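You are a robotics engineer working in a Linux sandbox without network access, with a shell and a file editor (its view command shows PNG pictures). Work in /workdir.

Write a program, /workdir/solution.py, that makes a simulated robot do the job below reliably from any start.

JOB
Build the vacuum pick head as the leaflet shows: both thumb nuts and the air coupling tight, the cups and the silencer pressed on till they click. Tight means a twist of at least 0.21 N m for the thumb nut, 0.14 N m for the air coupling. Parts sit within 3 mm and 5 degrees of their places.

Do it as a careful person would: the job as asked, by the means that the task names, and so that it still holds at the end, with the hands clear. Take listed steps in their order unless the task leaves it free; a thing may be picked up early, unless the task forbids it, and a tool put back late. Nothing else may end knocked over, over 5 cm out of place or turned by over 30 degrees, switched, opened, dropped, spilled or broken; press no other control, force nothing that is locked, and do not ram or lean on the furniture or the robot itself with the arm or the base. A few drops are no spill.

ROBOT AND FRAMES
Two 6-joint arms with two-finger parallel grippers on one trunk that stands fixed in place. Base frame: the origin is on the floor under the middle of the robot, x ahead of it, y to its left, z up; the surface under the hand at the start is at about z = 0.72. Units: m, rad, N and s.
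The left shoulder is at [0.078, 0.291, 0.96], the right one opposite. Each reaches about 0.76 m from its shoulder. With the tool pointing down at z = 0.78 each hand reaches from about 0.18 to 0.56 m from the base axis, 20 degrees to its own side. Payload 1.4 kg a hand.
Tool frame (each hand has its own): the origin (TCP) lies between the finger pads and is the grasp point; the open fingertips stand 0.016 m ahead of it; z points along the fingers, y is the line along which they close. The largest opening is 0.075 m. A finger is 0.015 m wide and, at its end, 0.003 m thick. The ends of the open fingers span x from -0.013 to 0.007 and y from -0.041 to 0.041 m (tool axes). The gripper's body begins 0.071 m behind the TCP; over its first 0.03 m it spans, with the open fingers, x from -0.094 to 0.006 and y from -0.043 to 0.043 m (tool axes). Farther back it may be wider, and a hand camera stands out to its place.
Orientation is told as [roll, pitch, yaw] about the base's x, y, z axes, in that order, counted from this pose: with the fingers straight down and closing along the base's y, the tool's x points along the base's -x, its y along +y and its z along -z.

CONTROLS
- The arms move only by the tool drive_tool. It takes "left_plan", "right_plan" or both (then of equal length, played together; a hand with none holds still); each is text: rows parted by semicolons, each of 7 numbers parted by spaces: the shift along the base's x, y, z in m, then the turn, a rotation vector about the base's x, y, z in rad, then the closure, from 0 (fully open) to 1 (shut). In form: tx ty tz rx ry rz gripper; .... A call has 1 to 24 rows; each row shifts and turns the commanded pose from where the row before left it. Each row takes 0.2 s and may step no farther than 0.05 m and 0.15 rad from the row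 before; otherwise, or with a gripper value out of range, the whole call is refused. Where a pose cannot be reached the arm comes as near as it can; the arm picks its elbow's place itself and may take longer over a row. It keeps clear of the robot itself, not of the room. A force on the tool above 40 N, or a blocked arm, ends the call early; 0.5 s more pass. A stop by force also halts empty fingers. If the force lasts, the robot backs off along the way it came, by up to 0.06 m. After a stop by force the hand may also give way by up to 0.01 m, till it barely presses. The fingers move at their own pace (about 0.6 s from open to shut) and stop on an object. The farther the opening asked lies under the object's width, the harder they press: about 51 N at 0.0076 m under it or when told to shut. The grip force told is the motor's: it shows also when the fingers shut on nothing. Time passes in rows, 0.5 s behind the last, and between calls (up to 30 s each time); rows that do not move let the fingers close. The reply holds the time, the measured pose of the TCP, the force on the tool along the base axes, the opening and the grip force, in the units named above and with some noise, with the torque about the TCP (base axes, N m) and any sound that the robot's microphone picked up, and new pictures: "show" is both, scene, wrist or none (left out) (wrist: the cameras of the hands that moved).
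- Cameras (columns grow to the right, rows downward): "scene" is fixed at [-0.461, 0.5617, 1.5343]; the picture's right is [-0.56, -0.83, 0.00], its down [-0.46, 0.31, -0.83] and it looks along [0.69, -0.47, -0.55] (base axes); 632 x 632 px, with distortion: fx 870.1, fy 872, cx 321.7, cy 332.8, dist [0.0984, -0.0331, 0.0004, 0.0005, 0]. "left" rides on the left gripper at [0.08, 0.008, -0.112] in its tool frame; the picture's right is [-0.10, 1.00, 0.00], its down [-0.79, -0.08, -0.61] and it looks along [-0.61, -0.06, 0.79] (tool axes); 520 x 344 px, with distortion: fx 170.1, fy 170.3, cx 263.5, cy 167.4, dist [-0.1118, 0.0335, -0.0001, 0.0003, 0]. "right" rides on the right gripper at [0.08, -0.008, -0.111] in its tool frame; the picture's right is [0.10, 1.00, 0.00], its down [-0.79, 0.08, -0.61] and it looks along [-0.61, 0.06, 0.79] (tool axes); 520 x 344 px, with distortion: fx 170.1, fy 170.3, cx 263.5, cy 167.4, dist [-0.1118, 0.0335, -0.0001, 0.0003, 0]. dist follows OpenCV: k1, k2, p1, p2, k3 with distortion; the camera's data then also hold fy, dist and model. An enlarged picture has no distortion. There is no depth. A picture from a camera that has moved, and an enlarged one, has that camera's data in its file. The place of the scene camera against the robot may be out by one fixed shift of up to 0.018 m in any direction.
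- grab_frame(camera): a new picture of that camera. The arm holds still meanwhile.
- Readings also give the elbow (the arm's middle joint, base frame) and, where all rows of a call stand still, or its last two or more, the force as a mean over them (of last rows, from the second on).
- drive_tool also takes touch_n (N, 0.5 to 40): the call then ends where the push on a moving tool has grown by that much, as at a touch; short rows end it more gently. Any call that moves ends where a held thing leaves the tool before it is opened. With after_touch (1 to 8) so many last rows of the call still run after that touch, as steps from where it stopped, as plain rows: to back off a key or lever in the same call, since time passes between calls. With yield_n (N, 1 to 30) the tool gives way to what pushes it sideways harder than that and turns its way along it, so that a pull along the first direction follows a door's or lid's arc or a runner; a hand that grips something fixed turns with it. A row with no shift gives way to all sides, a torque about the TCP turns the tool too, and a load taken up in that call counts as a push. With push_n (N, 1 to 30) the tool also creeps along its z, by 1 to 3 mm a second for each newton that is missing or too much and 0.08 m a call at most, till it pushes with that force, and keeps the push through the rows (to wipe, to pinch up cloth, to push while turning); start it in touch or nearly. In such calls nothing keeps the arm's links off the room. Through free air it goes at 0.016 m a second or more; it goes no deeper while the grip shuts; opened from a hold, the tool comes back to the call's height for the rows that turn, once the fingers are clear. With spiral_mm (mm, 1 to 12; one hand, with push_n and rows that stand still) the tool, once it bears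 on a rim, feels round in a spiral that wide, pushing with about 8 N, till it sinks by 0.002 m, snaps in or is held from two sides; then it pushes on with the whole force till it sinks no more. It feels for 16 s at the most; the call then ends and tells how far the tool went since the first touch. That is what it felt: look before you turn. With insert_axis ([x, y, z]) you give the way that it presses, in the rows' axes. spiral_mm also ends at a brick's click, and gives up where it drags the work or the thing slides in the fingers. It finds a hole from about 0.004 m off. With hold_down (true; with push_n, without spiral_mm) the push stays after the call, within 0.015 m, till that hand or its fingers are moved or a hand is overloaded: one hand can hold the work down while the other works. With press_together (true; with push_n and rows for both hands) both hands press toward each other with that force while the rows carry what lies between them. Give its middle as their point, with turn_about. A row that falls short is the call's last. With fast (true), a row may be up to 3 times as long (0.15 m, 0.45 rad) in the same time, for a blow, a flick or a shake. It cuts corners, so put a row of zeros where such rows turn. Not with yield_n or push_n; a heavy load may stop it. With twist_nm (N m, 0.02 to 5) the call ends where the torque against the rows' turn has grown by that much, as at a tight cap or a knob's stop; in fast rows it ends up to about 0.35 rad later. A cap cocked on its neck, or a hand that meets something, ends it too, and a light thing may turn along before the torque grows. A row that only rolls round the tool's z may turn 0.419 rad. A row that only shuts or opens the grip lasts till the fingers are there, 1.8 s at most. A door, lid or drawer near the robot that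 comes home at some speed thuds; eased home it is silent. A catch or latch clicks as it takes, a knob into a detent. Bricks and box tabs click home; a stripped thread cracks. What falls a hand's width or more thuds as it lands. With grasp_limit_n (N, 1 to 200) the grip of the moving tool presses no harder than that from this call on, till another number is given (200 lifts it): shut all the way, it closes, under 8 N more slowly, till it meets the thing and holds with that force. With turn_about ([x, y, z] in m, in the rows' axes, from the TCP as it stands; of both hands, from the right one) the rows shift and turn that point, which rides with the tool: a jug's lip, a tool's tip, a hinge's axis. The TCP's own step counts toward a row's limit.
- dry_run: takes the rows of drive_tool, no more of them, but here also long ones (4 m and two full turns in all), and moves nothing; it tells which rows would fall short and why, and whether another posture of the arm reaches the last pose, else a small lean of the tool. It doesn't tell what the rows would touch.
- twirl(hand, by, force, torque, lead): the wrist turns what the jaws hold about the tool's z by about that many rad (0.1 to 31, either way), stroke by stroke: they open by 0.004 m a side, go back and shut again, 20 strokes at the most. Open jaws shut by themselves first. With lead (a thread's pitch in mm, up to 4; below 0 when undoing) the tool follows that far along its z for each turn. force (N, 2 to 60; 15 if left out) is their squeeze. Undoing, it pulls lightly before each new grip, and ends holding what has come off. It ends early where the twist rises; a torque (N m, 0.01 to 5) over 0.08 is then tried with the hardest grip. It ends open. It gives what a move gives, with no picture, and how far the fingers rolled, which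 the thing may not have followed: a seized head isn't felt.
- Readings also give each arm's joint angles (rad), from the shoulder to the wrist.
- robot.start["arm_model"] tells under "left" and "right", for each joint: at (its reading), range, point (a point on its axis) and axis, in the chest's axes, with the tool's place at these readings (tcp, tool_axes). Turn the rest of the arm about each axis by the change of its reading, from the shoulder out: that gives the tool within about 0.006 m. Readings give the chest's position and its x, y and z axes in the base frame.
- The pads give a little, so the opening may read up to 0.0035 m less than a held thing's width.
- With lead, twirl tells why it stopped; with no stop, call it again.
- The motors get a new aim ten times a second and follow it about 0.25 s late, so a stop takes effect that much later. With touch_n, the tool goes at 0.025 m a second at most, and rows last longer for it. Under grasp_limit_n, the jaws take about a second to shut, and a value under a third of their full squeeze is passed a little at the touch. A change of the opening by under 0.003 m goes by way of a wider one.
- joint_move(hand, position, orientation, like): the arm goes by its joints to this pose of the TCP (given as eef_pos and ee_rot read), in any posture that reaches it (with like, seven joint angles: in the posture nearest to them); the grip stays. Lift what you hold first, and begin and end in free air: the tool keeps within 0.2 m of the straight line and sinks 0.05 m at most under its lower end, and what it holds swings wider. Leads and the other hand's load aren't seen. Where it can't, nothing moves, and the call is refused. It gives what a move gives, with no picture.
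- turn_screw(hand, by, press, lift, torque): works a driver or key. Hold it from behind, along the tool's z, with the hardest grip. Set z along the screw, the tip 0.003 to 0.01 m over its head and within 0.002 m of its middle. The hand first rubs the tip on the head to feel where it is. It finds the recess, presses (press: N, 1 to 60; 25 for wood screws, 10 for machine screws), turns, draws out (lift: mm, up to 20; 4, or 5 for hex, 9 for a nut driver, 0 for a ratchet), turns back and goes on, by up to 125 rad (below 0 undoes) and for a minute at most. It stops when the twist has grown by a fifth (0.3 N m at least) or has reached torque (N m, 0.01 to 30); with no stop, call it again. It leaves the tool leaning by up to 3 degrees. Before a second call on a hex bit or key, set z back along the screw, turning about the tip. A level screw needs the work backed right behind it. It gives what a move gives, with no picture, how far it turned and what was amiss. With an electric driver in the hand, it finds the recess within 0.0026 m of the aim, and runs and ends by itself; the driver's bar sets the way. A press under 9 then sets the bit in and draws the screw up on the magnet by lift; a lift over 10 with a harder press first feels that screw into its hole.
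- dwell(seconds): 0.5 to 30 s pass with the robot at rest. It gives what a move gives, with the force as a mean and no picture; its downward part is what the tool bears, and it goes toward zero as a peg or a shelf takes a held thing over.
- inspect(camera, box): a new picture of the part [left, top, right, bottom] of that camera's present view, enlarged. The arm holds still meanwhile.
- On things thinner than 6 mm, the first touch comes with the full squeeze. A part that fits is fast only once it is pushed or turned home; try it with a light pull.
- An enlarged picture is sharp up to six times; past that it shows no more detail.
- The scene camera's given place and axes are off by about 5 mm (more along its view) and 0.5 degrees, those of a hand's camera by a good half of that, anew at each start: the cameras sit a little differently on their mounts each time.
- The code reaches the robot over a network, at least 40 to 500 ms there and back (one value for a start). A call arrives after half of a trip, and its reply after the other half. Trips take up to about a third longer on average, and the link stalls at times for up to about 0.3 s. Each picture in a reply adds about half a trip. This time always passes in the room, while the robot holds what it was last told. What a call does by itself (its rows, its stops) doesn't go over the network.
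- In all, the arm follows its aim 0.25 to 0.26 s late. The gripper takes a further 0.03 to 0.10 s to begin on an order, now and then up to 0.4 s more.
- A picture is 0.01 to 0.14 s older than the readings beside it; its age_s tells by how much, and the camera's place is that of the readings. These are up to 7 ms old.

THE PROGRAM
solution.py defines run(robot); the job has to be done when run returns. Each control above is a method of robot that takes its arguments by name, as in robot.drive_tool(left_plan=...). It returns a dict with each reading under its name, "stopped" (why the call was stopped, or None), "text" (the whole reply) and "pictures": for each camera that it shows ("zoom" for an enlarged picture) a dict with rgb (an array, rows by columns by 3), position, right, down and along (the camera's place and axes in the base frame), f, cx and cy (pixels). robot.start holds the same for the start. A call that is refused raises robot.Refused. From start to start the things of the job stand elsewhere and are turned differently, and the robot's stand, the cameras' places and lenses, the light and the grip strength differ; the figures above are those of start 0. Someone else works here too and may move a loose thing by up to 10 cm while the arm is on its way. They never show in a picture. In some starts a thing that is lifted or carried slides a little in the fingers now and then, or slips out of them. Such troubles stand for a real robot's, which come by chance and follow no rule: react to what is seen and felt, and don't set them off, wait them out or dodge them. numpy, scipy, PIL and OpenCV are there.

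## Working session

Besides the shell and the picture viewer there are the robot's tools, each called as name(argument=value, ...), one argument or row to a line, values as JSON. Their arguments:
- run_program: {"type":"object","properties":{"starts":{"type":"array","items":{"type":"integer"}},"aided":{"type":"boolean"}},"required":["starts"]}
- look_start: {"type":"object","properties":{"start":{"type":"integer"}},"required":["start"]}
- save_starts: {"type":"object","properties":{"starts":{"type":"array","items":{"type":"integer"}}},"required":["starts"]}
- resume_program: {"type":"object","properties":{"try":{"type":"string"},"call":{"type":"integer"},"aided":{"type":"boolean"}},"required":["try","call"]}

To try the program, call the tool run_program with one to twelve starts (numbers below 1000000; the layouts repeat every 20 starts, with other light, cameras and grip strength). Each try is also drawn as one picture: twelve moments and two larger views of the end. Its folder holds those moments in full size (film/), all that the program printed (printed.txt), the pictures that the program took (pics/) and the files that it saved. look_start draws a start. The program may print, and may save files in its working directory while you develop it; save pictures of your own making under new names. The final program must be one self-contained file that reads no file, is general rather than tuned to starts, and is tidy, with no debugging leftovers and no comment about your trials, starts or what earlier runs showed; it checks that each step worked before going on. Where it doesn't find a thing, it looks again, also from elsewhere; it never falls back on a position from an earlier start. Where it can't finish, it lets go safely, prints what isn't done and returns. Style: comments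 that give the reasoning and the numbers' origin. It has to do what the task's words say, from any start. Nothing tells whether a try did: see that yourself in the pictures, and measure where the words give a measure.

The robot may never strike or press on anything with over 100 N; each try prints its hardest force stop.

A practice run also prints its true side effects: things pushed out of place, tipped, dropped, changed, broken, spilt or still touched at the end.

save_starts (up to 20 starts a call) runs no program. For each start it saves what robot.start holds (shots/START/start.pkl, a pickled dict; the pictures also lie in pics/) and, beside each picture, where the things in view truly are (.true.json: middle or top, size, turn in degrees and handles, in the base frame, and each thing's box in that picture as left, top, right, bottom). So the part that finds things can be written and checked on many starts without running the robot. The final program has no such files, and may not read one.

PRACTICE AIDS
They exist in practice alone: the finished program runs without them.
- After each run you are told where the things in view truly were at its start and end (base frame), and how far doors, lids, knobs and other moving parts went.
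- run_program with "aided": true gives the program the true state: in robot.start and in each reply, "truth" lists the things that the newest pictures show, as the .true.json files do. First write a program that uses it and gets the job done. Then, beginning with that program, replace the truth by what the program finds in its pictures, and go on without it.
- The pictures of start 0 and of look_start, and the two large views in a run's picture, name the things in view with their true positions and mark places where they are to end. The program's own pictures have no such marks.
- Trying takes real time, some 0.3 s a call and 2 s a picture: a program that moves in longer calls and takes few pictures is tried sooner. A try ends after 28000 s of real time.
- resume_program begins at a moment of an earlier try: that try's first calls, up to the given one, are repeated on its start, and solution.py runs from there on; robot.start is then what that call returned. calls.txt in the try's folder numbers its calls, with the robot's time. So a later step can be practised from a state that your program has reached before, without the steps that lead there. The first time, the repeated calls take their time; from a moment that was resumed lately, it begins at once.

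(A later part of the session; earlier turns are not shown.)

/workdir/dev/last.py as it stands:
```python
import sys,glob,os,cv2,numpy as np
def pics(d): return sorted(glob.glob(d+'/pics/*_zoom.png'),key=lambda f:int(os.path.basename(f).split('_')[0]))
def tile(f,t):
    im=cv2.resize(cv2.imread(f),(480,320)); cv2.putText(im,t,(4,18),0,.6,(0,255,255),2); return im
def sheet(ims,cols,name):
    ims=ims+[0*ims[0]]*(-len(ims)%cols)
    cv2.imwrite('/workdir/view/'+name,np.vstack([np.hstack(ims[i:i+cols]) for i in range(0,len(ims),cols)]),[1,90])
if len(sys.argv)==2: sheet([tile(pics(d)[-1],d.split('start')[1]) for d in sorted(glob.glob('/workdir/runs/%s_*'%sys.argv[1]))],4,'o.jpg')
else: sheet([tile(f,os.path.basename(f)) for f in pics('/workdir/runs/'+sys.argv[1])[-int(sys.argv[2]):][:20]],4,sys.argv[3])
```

run_program(
  starts=[140,141,142,143,144,145,146,147,148,149,150,151],
)

```text
start 140: the program ran to its end; ended at 1770 s after 828 calls; force stops 0; side effects: none; picture: runs/050_start140/film.png
truly, at the start (base frame, m): vacuum manifold middle [0.42, -0.013, 0.749], turned -92.0 degrees; brass stem middle [0.325, 0.308, 0.759], turned -103.0 degrees; brass stem middle [0.314, 0.259, 0.759], turned -103.0 degrees; brass stem middle [0.392, 0.293, 0.759], turned 161.0 degrees; brass stem middle [0.362, 0.248, 0.759], turned -103.0 degrees; brass stem middle [0.433, 0.273, 0.759], turned 150.0 degrees; brass stem middle [0.411, 0.236, 0.759], turned -103.0 degrees; keeper plate middle [0.294, -0.051, 0.74], turned -95.0 degrees; suction cup middle [0.377, -0.239, 0.744], turned -90.0 degrees; suction cup middle [0.377, -0.289, 0.744], turned -90.0 degrees; suction cup middle [0.427, -0.239, 0.744], turned -90.0 degrees; suction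 cup middle [0.427, -0.289, 0.744], turned -90.0 degrees; suction cup middle [0.477, -0.239, 0.744], turned -90.0 degrees; suction cup middle [0.47, -0.28, 0.744], turned -123.0 degrees; thumb nut middle [0.527, -0.239, 0.739], turned -90.0 degrees; thumb nut middle [0.527, -0.289, 0.739], turned -90.0 degrees
truly, at the end (base frame, m): vacuum manifold middle [0.42, -0.012, 0.749], turned -92.0 degrees; brass stem middle [0.444, -0.062, 0.761], turned -150.0 degrees; brass stem middle [0.445, -0.03, 0.761], turned -39.0 degrees; brass stem middle [0.447, 0.002, 0.761], turned 123.0 degrees; brass stem middle [0.443, -0.094, 0.761], turned -141.0 degrees; brass stem middle [0.449, 0.066, 0.761], turned 122.0 degrees; brass stem middle [0.448, 0.034, 0.761], turned -89.0 degrees; keeper plate middle [0.446, -0.014, 0.762], turned -93.0 degrees; suction cup middle [0.448, 0.034, 0.792], turned -39.0 degrees; suction cup middle [0.449, 0.066, 0.792], turned -48.0 degrees; suction cup middle [0.445, -0.03, 0.792], turned -14.0 degrees; suction cup middle [0.447, 0.002, 0.792], turned -143.0 degrees; suction cup middle [0.444, -0.062, 0.792], turned -18.0 degrees; suction cup middle [0.443, -0.094, 0.792], turned -27.0 degrees; thumb nut middle [0.441, -0.139, 0.773], turned -111.0 degrees; thumb nut middle [0.451, 0.112, 0.773], turned -81.0 degrees
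The pick head is built.

start 141: the program ran to its end; ended at 1689 s after 967 calls; force stops 0; side effects: none; picture: runs/050_start141/film.png
truly, at the start (base frame, m): vacuum manifold middle [0.562, -0.06, 0.749], turned -79.0 degrees; brass stem middle [0.381, 0.243, 0.759], turned -106.0 degrees; brass stem middle [0.368, 0.194, 0.759], turned -106.0 degrees; brass stem middle [0.43, 0.229, 0.759], turned -106.0 degrees; brass stem middle [0.428, 0.192, 0.759], turned -140.0 degrees; brass stem middle [0.478, 0.215, 0.759], turned -106.0 degrees; brass stem middle [0.464, 0.167, 0.759], turned -106.0 degrees; keeper plate middle [0.411, -0.079, 0.74], turned -105.0 degrees; suction cup middle [0.437, -0.312, 0.744], turned -77.0 degrees; suction cup middle [0.448, -0.361, 0.744], turned -77.0 degrees; suction cup middle [0.485, -0.301, 0.744], turned -77.0 degrees; suction cup middle [0.496, -0.35, 0.744], turned -77.0 degrees; suction cup middle [0.534, -0.29, 0.744], turned -77.0 degrees; suction cup middle [0.545, -0.338, 0.744], turned -77.0 degrees; thumb nut middle [0.583, -0.279, 0.739], turned -77.0 degrees; thumb nut middle [0.594, -0.327, 0.739], turned -77.0 degrees
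truly, at the end (base frame, m): vacuum manifold middle [0.53, -0.062, 0.749], turned -69.0 degrees; brass stem middle [0.56, -0.068, 0.761], turned -134.0 degrees; brass stem middle [0.582, -0.128, 0.761], turned -151.0 degrees; brass stem middle [0.548, -0.038, 0.761], turned -131.0 degrees; brass stem middle [0.571, -0.097, 0.761], turned -173.0 degrees; brass stem middle [0.525, 0.022, 0.761], turned -127.0 degrees; brass stem middle [0.537, -0.008, 0.761], turned -121.0 degrees; keeper plate middle [0.554, -0.052, 0.762], turned -69.0 degrees; suction cup middle [0.525, 0.022, 0.792], turned -40.0 degrees; suction cup middle [0.537, -0.008, 0.792], turned -37.0 degrees; suction cup middle [0.548, -0.038, 0.792], turned -57.0 degrees; suction cup middle [0.56, -0.068, 0.792], turned -46.0 degrees; suction cup middle [0.582, -0.128, 0.792], turned -61.0 degrees; suction cup middle [0.571, -0.097, 0.792], turned -61.0 degrees; thumb nut middle [0.51, 0.065, 0.773], turned -77.0 degrees; thumb nut middle [0.599, -0.171, 0.773], turned -104.0 degrees
The pick head is built.

start 142: the program ran to its end; ended at 1438 s after 851 calls; force stops 0; side effects: none; picture: runs/050_start142/film.png
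truly, at the start (base frame, m): vacuum manifold middle [0.422, 0.02, 0.749], turned -107.0 degrees; brass stem middle [0.317, 0.26, 0.759], turned -89.0 degrees; brass stem middle [0.318, 0.21, 0.759], turned -89.0 degrees; brass stem middle [0.367, 0.261, 0.759], turned -89.0 degrees; brass stem middle [0.385, 0.218, 0.759], turned -169.0 degrees; brass stem middle [0.417, 0.262, 0.759], turned -89.0 degrees; brass stem middle [0.418, 0.212, 0.759], turned -89.0 degrees; keeper plate middle [0.243, 0.059, 0.74], turned -89.0 degrees; suction cup middle [0.254, -0.202, 0.744], turned -121.0 degrees; suction cup middle [0.229, -0.245, 0.744], turned -121.0 degrees; suction cup middle [0.297, -0.228, 0.744], turned -121.0 degrees; suction cup middle [0.271, -0.271, 0.744], turned -121.0 degrees; suction cup middle [0.34, -0.254, 0.744], turned -121.0 degrees; suction cup middle [0.3, -0.302, 0.744], turned -153.0 degrees; thumb nut middle [0.383, -0.279, 0.739], turned -121.0 degrees; thumb nut middle [0.357, -0.322, 0.739], turned -121.0 degrees
truly, at the end (base frame, m): vacuum manifold middle [0.421, 0.02, 0.749], turned -107.0 degrees; brass stem middle [0.432, -0.033, 0.761], turned -122.0 degrees; brass stem middle [0.422, -0.064, 0.761], turned -105.0 degrees; brass stem middle [0.441, -0.002, 0.761], turned -120.0 degrees; brass stem middle [0.45, 0.028, 0.761], turned 169.0 degrees; brass stem middle [0.46, 0.059, 0.761], turned -74.0 degrees; brass stem middle [0.47, 0.089, 0.761], turned -103.0 degrees; keeper plate middle [0.446, 0.013, 0.762], turned -108.0 degrees; suction cup middle [0.46, 0.059, 0.792], turned -144.0 degrees; suction cup middle [0.422, -0.064, 0.792], turned -124.0 degrees; suction cup middle [0.441, -0.002, 0.792], turned 162.0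 degrees; suction cup middle [0.432, -0.033, 0.792], turned -112.0 degrees; suction cup middle [0.47, 0.089, 0.792], turned -86.0 degrees; suction cup middle [0.45, 0.028, 0.792], turned 149.0 degrees; thumb nut middle [0.408, -0.108, 0.773], turned -132.0 degrees; thumb nut middle [0.483, 0.133, 0.773], turned -106.0 degrees
The pick head is built.

start 143: the program ran to its end; ended at 1501 s after 890 calls; force stops 0; side effects: none; picture: runs/050_start143/film.png
truly, at the start (base frame, m): vacuum manifold middle [0.453, 0.027, 0.749], turned -101.0 degrees; brass stem middle [0.301, 0.317, 0.759], turned -96.0 degrees; brass stem middle [0.296, 0.267, 0.759], turned -96.0 degrees; brass stem middle [0.351, 0.311, 0.759], turned -96.0 degrees; brass stem middle [0.345, 0.262, 0.759], turned -96.0 degrees; brass stem middle [0.4, 0.306, 0.759], turned -96.0 degrees; brass stem middle [0.401, 0.273, 0.759], turned 173.0 degrees; keeper plate middle [0.331, 0.065, 0.74], turned -93.0 degrees; suction cup middle [0.403, -0.219, 0.744], turned -85.0 degrees; suction cup middle [0.407, -0.268, 0.744], turned -85.0 degrees; suction cup middle [0.453, -0.214, 0.744], turned -85.0 degrees; suction cup middle [0.457, -0.264, 0.744], turned -85.0 degrees; suction cup middle [0.502, -0.209, 0.744], turned -85.0 degrees; suction cup middle [0.507, -0.259, 0.744], turned -85.0 degrees; thumb nut middle [0.552, -0.205, 0.739], turned -85.0 degrees; thumb nut middle [0.557, -0.254, 0.739], turned -85.0 degrees
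truly, at the end (base frame, m): vacuum manifold middle [0.452, 0.026, 0.749], turned -101.0 degrees; brass stem middle [0.474, 0.006, 0.761], turned -50.0 degrees; brass stem middle [0.468, -0.026, 0.761], turned -26.0 degrees; brass stem middle [0.481, 0.037, 0.761], turned -132.0 degrees; brass stem middle [0.462, -0.057, 0.761], turned -131.0 degrees; brass stem middle [0.487, 0.068, 0.761], turned -129.0 degrees; brass stem middle [0.493, 0.099, 0.761], turned 151.0 degrees; keeper plate middle [0.478, 0.021, 0.762], turned -101.0 degrees; suction cup middle [0.487, 0.068, 0.792], turned -56.0 degrees; suction cup middle [0.493, 0.099, 0.792], turned -46.0 degrees; suction cup middle [0.474, 0.006, 0.792], turned -40.0 degrees; suction cup middle [0.481, 0.037, 0.792], turned -50.0 degrees; suction cup middle [0.462, -0.057, 0.792], turned -14.0 degrees; suction cup middle [0.468, -0.026, 0.792], turned -5.0 degrees; thumb nut middle [0.503, 0.145, 0.773], turned -87.0 degrees; thumb nut middle [0.453, -0.102, 0.773], turned -101.0 degrees
The pick head is built.

start 144: the program ran to its end; ended at 1861 s after 907 calls; force stops 0; side effects: none; picture: runs/050_start144/film.png
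truly, at the start (base frame, m): vacuum manifold middle [0.474, -0.081, 0.749], turned -68.0 degrees; brass stem middle [0.412, 0.28, 0.759], turned -122.0 degrees; brass stem middle [0.385, 0.238, 0.759], turned -122.0 degrees; brass stem middle [0.454, 0.254, 0.759], turned -122.0 degrees; brass stem middle [0.428, 0.211, 0.759], turned -122.0 degrees; brass stem middle [0.497, 0.227, 0.759], turned -122.0 degrees; brass stem middle [0.47, 0.185, 0.759], turned -122.0 degrees; keeper plate middle [0.334, -0.059, 0.74], turned -93.0 degrees; suction cup middle [0.324, -0.287, 0.744], turned -98.0 degrees; suction cup middle [0.317, -0.336, 0.744], turned -98.0 degrees; suction cup middle [0.373, -0.294, 0.744], turned -98.0 degrees; suction cup middle [0.367, -0.343, 0.744], turned -98.0 degrees; suction cup middle [0.423, -0.3, 0.744], turned -98.0 degrees; suction cup middle [0.416, -0.35, 0.744], turned -98.0 degrees; thumb nut middle [0.472, -0.307, 0.739], turned -98.0 degrees; thumb nut middle [0.466, -0.357, 0.739], turned -98.0 degrees
truly, at the end (base frame, m): vacuum manifold middle [0.474, -0.08, 0.749], turned -69.0 degrees; brass stem middle [0.515, -0.115, 0.761], turned -164.0 degrees; brass stem middle [0.527, -0.145, 0.761], turned -156.0 degrees; brass stem middle [0.492, -0.056, 0.761], turned 175.0 degrees; brass stem middle [0.503, -0.085, 0.761], turned -152.0 degrees; brass stem middle [0.468, 0.004, 0.761], turned 126.0 degrees; brass stem middle [0.48, -0.026, 0.761], turned -146.0 degrees; keeper plate middle [0.498, -0.07, 0.762], turned -69.0 degrees; suction cup middle [0.48, -0.026, 0.792], turned -167.0 degrees; suction cup middle [0.468, 0.004, 0.792], turned 49.0 degrees; suction cup middle [0.503, -0.085, 0.792], turned -132.0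 degrees; suction cup middle [0.492, -0.056, 0.792], turned -140.0 degrees; suction cup middle [0.515, -0.115, 0.792], turned -165.0 degrees; suction cup middle [0.527, -0.145, 0.792], turned -70.0 degrees; thumb nut middle [0.544, -0.188, 0.773], turned -119.0 degrees; thumb nut middle [0.452, 0.047, 0.773], turned -86.0 degrees
The pick head is built.

start 145: the program ran to its end; ended at 1475 s after 872 calls; force stops 0; side effects: none; picture: runs/050_start145/film.png
truly, at the start (base frame, m): vacuum manifold middle [0.422, -0.031, 0.749], turned -102.0 degrees; brass stem middle [0.411, 0.287, 0.759], turned -80.0 degrees; brass stem middle [0.419, 0.238, 0.759], turned -80.0 degrees; brass stem middle [0.46, 0.295, 0.759], turned -80.0 degrees; brass stem middle [0.469, 0.246, 0.759], turned -80.0 degrees; brass stem middle [0.51, 0.304, 0.759], turned -80.0 degrees; brass stem middle [0.518, 0.254, 0.759], turned -80.0 degrees; keeper plate middle [0.263, 0.033, 0.74], turned -90.0 degrees; suction cup middle [0.278, -0.243, 0.744], turned -92.0 degrees; suction cup middle [0.276, -0.293, 0.744], turned -92.0 degrees; suction cup middle [0.317, -0.233, 0.744], turned 133.0 degrees; suction cup middle [0.326, -0.295, 0.744], turned -92.0 degrees; suction cup middle [0.378, -0.247, 0.744], turned -92.0 degrees; suction cup middle [0.376, -0.297, 0.744], turned -92.0 degrees; thumb nut middle [0.428, -0.249, 0.739], turned -92.0 degrees; thumb nut middle [0.426, -0.299, 0.739], turned -92.0 degrees
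truly, at the end (base frame, m): vacuum manifold middle [0.423, -0.032, 0.749], turned -103.0 degrees; brass stem middle [0.43, -0.115, 0.761], turned -128.0 degrees; brass stem middle [0.438, -0.085, 0.761], turned -117.0 degrees; brass stem middle [0.445, -0.053, 0.761], turned -123.0 degrees; brass stem middle [0.452, -0.022, 0.761], turned -16.0 degrees; brass stem middle [0.458, 0.01, 0.761], turned -118.0 degrees; brass stem middle [0.466, 0.041, 0.761], turned -108.0 degrees; keeper plate middle [0.449, -0.038, 0.762], turned -103.0 degrees; suction cup middle [0.438, -0.085, 0.792], turned -56.0 degrees; suction cup middle [0.43, -0.115, 0.792], turned 34.0 degrees; suction cup middle [0.445, -0.053, 0.792], turned -148.0 degrees; suction cup middle [0.466, 0.041, 0.792], turned -52.0 degrees; suction cup middle [0.452, -0.022, 0.792], turned -35.0 degrees; suction cup middle [0.458, 0.01, 0.792], turned -154.0 degrees; thumb nut middle [0.42, -0.16, 0.773], turned -117.0 degrees; thumb nut middle [0.476, 0.085, 0.773], turned -86.0 degrees
The pick head is built.

start 146: the program ran to its end; ended at 1938 s after 940 calls; force stops 0; side effects: none; picture: runs/050_start146/film.png
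truly, at the start (base frame, m): vacuum manifold middle [0.516, -0.057, 0.749], turned 85.0 degrees; brass stem middle [0.366, 0.24, 0.759], turned -108.0 degrees; brass stem middle [0.351, 0.192, 0.759], turned -108.0 degrees; brass stem middle [0.414, 0.224, 0.759], turned -108.0 degrees; brass stem middle [0.449, 0.189, 0.74], turned -75.0 degrees; brass stem middle [0.461, 0.209, 0.759], turned -108.0 degrees; brass stem middle [0.446, 0.161, 0.759], turned -108.0 degrees; keeper plate middle [0.416, -0.042, 0.74], turned -89.0 degrees; suction cup middle [0.43, -0.273, 0.744], turned -92.0 degrees; suction cup middle [0.429, -0.323, 0.744], turned -92.0 degrees; suction cup middle [0.48, -0.274, 0.744], turned -92.0 degrees; suction cup middle [0.479, -0.324, 0.744], turned -92.0 degrees; suction cup middle [0.53, -0.276, 0.744], turned -92.0 degrees; suction cup middle [0.529, -0.326, 0.744], turned -92.0 degrees; thumb nut middle [0.58, -0.277, 0.739], turned -92.0 degrees; thumb nut middle [0.579, -0.327, 0.739], turned -92.0 degrees
truly, at the end (base frame, m): vacuum manifold middle [0.516, -0.056, 0.749], turned 85.0 degrees; brass stem middle [0.482, -0.133, 0.761], turned -144.0 degrees; brass stem middle [0.485, -0.101, 0.761], turned -121.0 degrees; brass stem middle [0.488, -0.069, 0.761], turned -140.0 degrees; brass stem middle [0.497, 0.026, 0.761], turned 42.0 degrees; brass stem middle [0.491, -0.038, 0.761], turned -135.0 degrees; brass stem middle [0.494, -0.006, 0.761], turned -124.0 degrees; keeper plate middle [0.49, -0.054, 0.762], turned -95.0 degrees; suction cup middle [0.494, -0.006, 0.792], turned -31.0 degrees; suction cup middle [0.497, 0.026, 0.792], turned -50.0 degrees; suction cup middle [0.488, -0.069, 0.792], turned -6.0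 degrees; suction cup middle [0.491, -0.038, 0.792], turned -146.0 degrees; suction cup middle [0.482, -0.133, 0.792], turned -152.0 degrees; suction cup middle [0.485, -0.101, 0.792], turned -3.0 degrees; thumb nut middle [0.501, 0.072, 0.773], turned -90.0 degrees; thumb nut middle [0.478, -0.179, 0.773], turned 147.0 degrees
The pick head is built.

start 147: the program ran to its end; ended at 1997 s after 945 calls; force stops 0; side effects: none; picture: runs/050_start147/film.png
truly, at the start (base frame, m): vacuum manifold middle [0.529, 0.012, 0.749], turned 83.0 degrees; brass stem middle [0.381, 0.261, 0.759], turned -88.0 degrees; brass stem middle [0.383, 0.211, 0.759], turned -88.0 degrees; brass stem middle [0.431, 0.263, 0.759], turned -88.0 degrees; brass stem middle [0.433, 0.213, 0.759], turned -88.0 degrees; brass stem middle [0.481, 0.265, 0.759], turned -88.0 degrees; brass stem middle [0.483, 0.215, 0.759], turned -88.0 degrees; keeper plate middle [0.419, 0.02, 0.74], turned -93.0 degrees; suction cup middle [0.486, -0.227, 0.744], turned -104.0 degrees; suction cup middle [0.474, -0.276, 0.744], turned -104.0 degrees; suction cup middle [0.534, -0.239, 0.744], turned -104.0 degrees; suction cup middle [0.522, -0.288, 0.744], turned -104.0 degrees; suction cup middle [0.583, -0.252, 0.744], turned -104.0 degrees; suction cup middle [0.57, -0.3, 0.744], turned -104.0 degrees; thumb nut middle [0.631, -0.264, 0.739], turned -104.0 degrees; thumb nut middle [0.619, -0.312, 0.739], turned -104.0 degrees
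truly, at the end (base frame, m): vacuum manifold middle [0.527, 0.013, 0.749], turned 83.0 degrees; brass stem middle [0.492, -0.064, 0.761], turned -121.0 degrees; brass stem middle [0.496, -0.031, 0.761], turned -111.0 degrees; brass stem middle [0.499, 0.0, 0.761], turned -116.0 degrees; brass stem middle [0.503, 0.032, 0.761], turned -107.0 degrees; brass stem middle [0.507, 0.063, 0.761], turned -111.0 degrees; brass stem middle [0.51, 0.096, 0.761], turned -101.0 degrees; keeper plate middle [0.501, 0.015, 0.762], turned -96.0 degrees; suction cup middle [0.507, 0.063, 0.792], turned -75.0 degrees; suction cup middle [0.51, 0.096, 0.792], turned -66.0 degrees; suction cup middle [0.499, 0.0, 0.792], turned -56.0 degrees; suction cup middle [0.503, 0.032, 0.792], turned -58.0 degrees; suction cup middle [0.492, -0.064, 0.792], turned -50.0 degrees; suction cup middle [0.496, -0.031, 0.792], turned -42.0 degrees; thumb nut middle [0.487, -0.109, 0.773], turned -61.0 degrees; thumb nut middle [0.516, 0.141, 0.773], turned -96.0 degrees
The pick head is built.

start 148: the program ran to its end; ended at 1714 s after 852 calls; force stops 0; side effects: none; picture: runs/050_start148/film.png
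truly, at the start (base frame, m): vacuum manifold middle [0.47, 0.012, 0.749], turned -98.0 degrees; brass stem middle [0.345, 0.288, 0.759], turned -161.0 degrees; brass stem middle [0.381, 0.242, 0.759], turned -70.0 degrees; brass stem middle [0.398, 0.284, 0.759], turned -149.0 degrees; brass stem middle [0.428, 0.26, 0.759], turned -70.0 degrees; brass stem middle [0.457, 0.324, 0.759], turned -70.0 degrees; brass stem middle [0.475, 0.277, 0.759], turned -70.0 degrees; keeper plate middle [0.325, 0.029, 0.74], turned -84.0 degrees; suction cup middle [0.416, -0.241, 0.744], turned -91.0 degrees; suction cup middle [0.414, -0.291, 0.744], turned -91.0 degrees; suction cup middle [0.465, -0.242, 0.744], turned -91.0 degrees; suction cup middle [0.464, -0.292, 0.744], turned -91.0 degrees; suction cup middle [0.515, -0.243, 0.744], turned -91.0 degrees; suction cup middle [0.514, -0.293, 0.744], turned -91.0 degrees; thumb nut middle [0.565, -0.244, 0.739], turned -91.0 degrees; thumb nut middle [0.564, -0.294, 0.739], turned -91.0 degrees
truly, at the end (base frame, m): vacuum manifold middle [0.471, 0.012, 0.749], turned -98.0 degrees; brass stem middle [0.485, -0.071, 0.761], turned 158.0 degrees; brass stem middle [0.489, -0.04, 0.761], turned -99.0 degrees; brass stem middle [0.494, -0.008, 0.761], turned 177.0 degrees; brass stem middle [0.498, 0.024, 0.761], turned -97.0 degrees; brass stem middle [0.503, 0.056, 0.761], turned -3.0 degrees; brass stem middle [0.507, 0.088, 0.761], turned -95.0 degrees; keeper plate middle [0.496, 0.008, 0.762], turned -98.0 degrees; suction cup middle [0.503, 0.056, 0.792], turned -51.0 degrees; suction cup middle [0.507, 0.088, 0.792], turned -51.0 degrees; suction cup middle [0.494, -0.008, 0.792], turned -35.0 degrees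; suction cup middle [0.498, 0.024, 0.792], turned -55.0 degrees; suction cup middle [0.485, -0.071, 0.792], turned -9.0 degrees; suction cup middle [0.489, -0.04, 0.792], turned -150.0 degrees; thumb nut middle [0.479, -0.117, 0.773], turned -111.0 degrees; thumb nut middle [0.514, 0.133, 0.773], turned -83.0 degrees
The pick head is built.

start 149: the program ran to its end; ended at 1745 s after 936 calls; force stops 0; side effects: none; picture: runs/050_start149/film.png
truly, at the start (base frame, m): vacuum manifold middle [0.526, -0.011, 0.749], turned -71.0 degrees; brass stem middle [0.533, 0.27, 0.759], turned -88.0 degrees; brass stem middle [0.535, 0.221, 0.759], turned -88.0 degrees; brass stem middle [0.583, 0.273, 0.759], turned -88.0 degrees; brass stem middle [0.585, 0.223, 0.759], turned -88.0 degrees; brass stem middle [0.633, 0.275, 0.759], turned -88.0 degrees; brass stem middle [0.635, 0.225, 0.759], turned -88.0 degrees; keeper plate middle [0.376, 0.063, 0.74], turned -78.0 degrees; suction cup middle [0.373, -0.295, 0.744], turned -83.0 degrees; suction cup middle [0.379, -0.345, 0.744], turned -83.0 degrees; suction cup middle [0.423, -0.289, 0.744], turned -83.0 degrees; suction cup middle [0.429, -0.339, 0.744], turned -83.0 degrees; suction cup middle [0.473, -0.283, 0.744], turned -83.0 degrees; suction cup middle [0.479, -0.333, 0.744], turned -83.0 degrees; thumb nut middle [0.522, -0.277, 0.739], turned -83.0 degrees; thumb nut middle [0.528, -0.327, 0.739], turned -83.0 degrees
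truly, at the end (base frame, m): vacuum manifold middle [0.508, -0.011, 0.749], turned -74.0 degrees; brass stem middle [0.555, -0.08, 0.761], turned -123.0 degrees; brass stem middle [0.547, -0.049, 0.761], turned -115.0 degrees; brass stem middle [0.537, -0.019, 0.761], turned -121.0 degrees; brass stem middle [0.528, 0.012, 0.761], turned -113.0 degrees; brass stem middle [0.519, 0.043, 0.761], turned -117.0 degrees; brass stem middle [0.51, 0.074, 0.761], turned -102.0 degrees; keeper plate middle [0.533, -0.004, 0.762], turned -74.0 degrees; suction cup middle [0.51, 0.074, 0.792], turned -42.0 degrees; suction cup middle [0.519, 0.043, 0.792], turned -17.0 degrees; suction cup middle [0.528, 0.012, 0.792], turned -3.0 degrees; suction cup middle [0.537, -0.019, 0.792], turned -55.0 degrees; suction cup middle [0.547, -0.049, 0.792], turned -17.0 degrees; suction cup middle [0.555, -0.08, 0.792], turned -2.0 degrees; thumb nut middle [0.498, 0.117, 0.773], turned -79.0 degrees; thumb nut middle [0.569, -0.124, 0.773], turned -98.0 degrees
Not yet: the coupling is not seen properly in the left hand.
The pick head is built.

start 150: the program ran to its end; ended at 1677 s after 1004 calls; force stops 0; side effects: none; picture: runs/050_start150/film.png
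truly, at the start (base frame, m): vacuum manifold middle [0.54, 0.064, 0.749], turned -97.0 degrees; brass stem middle [0.374, 0.297, 0.759], turned -101.0 degrees; brass stem middle [0.393, 0.267, 0.759], turned -67.0 degrees; brass stem middle [0.409, 0.311, 0.759], turned -79.0 degrees; brass stem middle [0.439, 0.286, 0.759], turned -67.0 degrees; brass stem middle [0.465, 0.352, 0.759], turned -67.0 degrees; brass stem middle [0.485, 0.306, 0.759], turned -67.0 degrees; keeper plate middle [0.363, -0.024, 0.74], turned -85.0 degrees; suction cup middle [0.49, -0.184, 0.744], turned -103.0 degrees; suction cup middle [0.479, -0.233, 0.744], turned -103.0 degrees; suction cup middle [0.539, -0.195, 0.744], turned -103.0 degrees; suction cup middle [0.528, -0.244, 0.744], turned -103.0 degrees; suction cup middle [0.588, -0.207, 0.744], turned -103.0 degrees; suction cup middle [0.576, -0.255, 0.744], turned -103.0 degrees; thumb nut middle [0.636, -0.218, 0.739], turned -103.0 degrees; thumb nut middle [0.625, -0.267, 0.739], turned -103.0 degrees
truly, at the end (base frame, m): vacuum manifold middle [0.521, 0.066, 0.749], turned -102.0 degrees; brass stem middle [0.53, -0.018, 0.761], turned -135.0 degrees; brass stem middle [0.536, 0.013, 0.761], turned -93.0 degrees; brass stem middle [0.543, 0.044, 0.761], turned -109.0 degrees; brass stem middle [0.55, 0.076, 0.761], turned -90.0 degrees; brass stem middle [0.556, 0.108, 0.761], turned -96.0 degrees; brass stem middle [0.563, 0.139, 0.761], turned -87.0 degrees; keeper plate middle [0.547, 0.061, 0.762], turned -102.0 degrees; suction cup middle [0.563, 0.139, 0.792], turned -72.0 degrees; suction cup middle [0.556, 0.108, 0.792], turned -72.0 degrees; suction cup middle [0.543, 0.044, 0.792], turned -79.0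 degrees; suction cup middle [0.55, 0.076, 0.792], turned -71.0 degrees; suction cup middle [0.53, -0.018, 0.792], turned -72.0 degrees; suction cup middle [0.536, 0.014, 0.792], turned -74.0 degrees; thumb nut middle [0.52, -0.063, 0.773], turned -123.0 degrees; thumb nut middle [0.573, 0.183, 0.773], turned -76.0 degrees
The pick head is built.

start 151: the program ran to its end; ended at 2032 s after 1076 calls; force stops 0; side effects: none; picture: runs/050_start151/film.png
truly, at the start (base frame, m): vacuum manifold middle [0.583, 0.031, 0.749], turned 111.0 degrees; brass stem middle [0.454, 0.363, 0.759], turned -120.0 degrees; brass stem middle [0.428, 0.32, 0.759], turned -120.0 degrees; brass stem middle [0.497, 0.338, 0.759], turned -120.0 degrees; brass stem middle [0.472, 0.295, 0.759], turned -120.0 degrees; brass stem middle [0.54, 0.313, 0.759], turned -120.0 degrees; brass stem middle [0.495, 0.265, 0.759], turned -106.0 degrees; keeper plate middle [0.425, 0.023, 0.74], turned -89.0 degrees; suction cup middle [0.519, -0.27, 0.744], turned -73.0 degrees; suction cup middle [0.533, -0.318, 0.744], turned -73.0 degrees; suction cup middle [0.567, -0.256, 0.744], turned -73.0 degrees; suction cup middle [0.581, -0.304, 0.744], turned -73.0 degrees; suction cup middle [0.615, -0.241, 0.744], turned -73.0 degrees; suction cup middle [0.629, -0.289, 0.744], turned -73.0 degrees; thumb nut middle [0.663, -0.227, 0.739], turned -73.0 degrees; thumb nut middle [0.677, -0.275, 0.739], turned -73.0 degrees
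truly, at the end (base frame, m): vacuum manifold middle [0.55, 0.019, 0.749], turned 94.0 degrees; brass stem middle [0.528, -0.03, 0.761], turned -165.0 degrees; brass stem middle [0.531, -0.063, 0.761], turned -161.0 degrees; brass stem middle [0.521, 0.065, 0.761], turned -154.0 degrees; brass stem middle [0.525, 0.001, 0.761], turned -152.0 degrees; brass stem middle [0.519, 0.097, 0.761], turned -146.0 degrees; brass stem middle [0.523, 0.033, 0.761], turned -132.0 degrees; keeper plate middle [0.524, 0.017, 0.762], turned -86.0 degrees; suction cup middle [0.519, 0.097, 0.792], turned -35.0 degrees; suction cup middle [0.521, 0.065, 0.792], turned -22.0 degrees; suction cup middle [0.523, 0.033, 0.792], turned -32.0 degrees; suction cup middle [0.525, 0.001, 0.792], turned -19.0 degrees; suction cup middle [0.528, -0.03, 0.792], turned -19.0 degrees; suction cup middle [0.531, -0.063, 0.792], turned -57.0 degrees; thumb nut middle [0.516, 0.143, 0.773], turned -72.0 degrees; thumb nut middle [0.533, -0.108, 0.773], turned -92.0 degrees
Not yet: the coupling is not seen properly in the left hand.
Not yet: the coupling is not seen properly in the left hand.
The pick head is built.
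```

```bash
cd /workdir && cp solution.py dev/solution_050.py && python3 dev/last.py 050 && for s in 149 151; do cat runs/050_start$s/printed.txt; done; grep -c -i "snap\|click" runs/050_start*/calls.txt; grep -i -h -o "crack[a-z]*\|thud[a-z]*" runs/050_start*/calls.txt | sort | uniq -c; tail -5 runs/050_start140/calls.txt | cut -c1-400
```

```text
Not yet: the coupling is not seen properly in the left hand.
The pick head is built.
Not yet: the coupling is not seen properly in the left hand.
Not yet: the coupling is not seen properly in the left hand.
The pick head is built.
runs/050_start140/calls.txt:0
runs/050_start141/calls.txt:0
runs/050_start142/calls.txt:0
runs/050_start143/calls.txt:0
runs/050_start144/calls.txt:0
runs/050_start145/calls.txt:0
runs/050_start146/calls.txt:0
runs/050_start147/calls.txt:0
runs/050_start148/calls.txt:0
runs/050_start149/calls.txt:0
runs/050_start150/calls.txt:0
runs/050_start151/calls.txt:0
824 1758.5 s inspect
825 1760.1 s drive_tool
826 1761.8 s drive_tool
827 1763.6 s drive_tool
828 1769.3 s drive_tool
```

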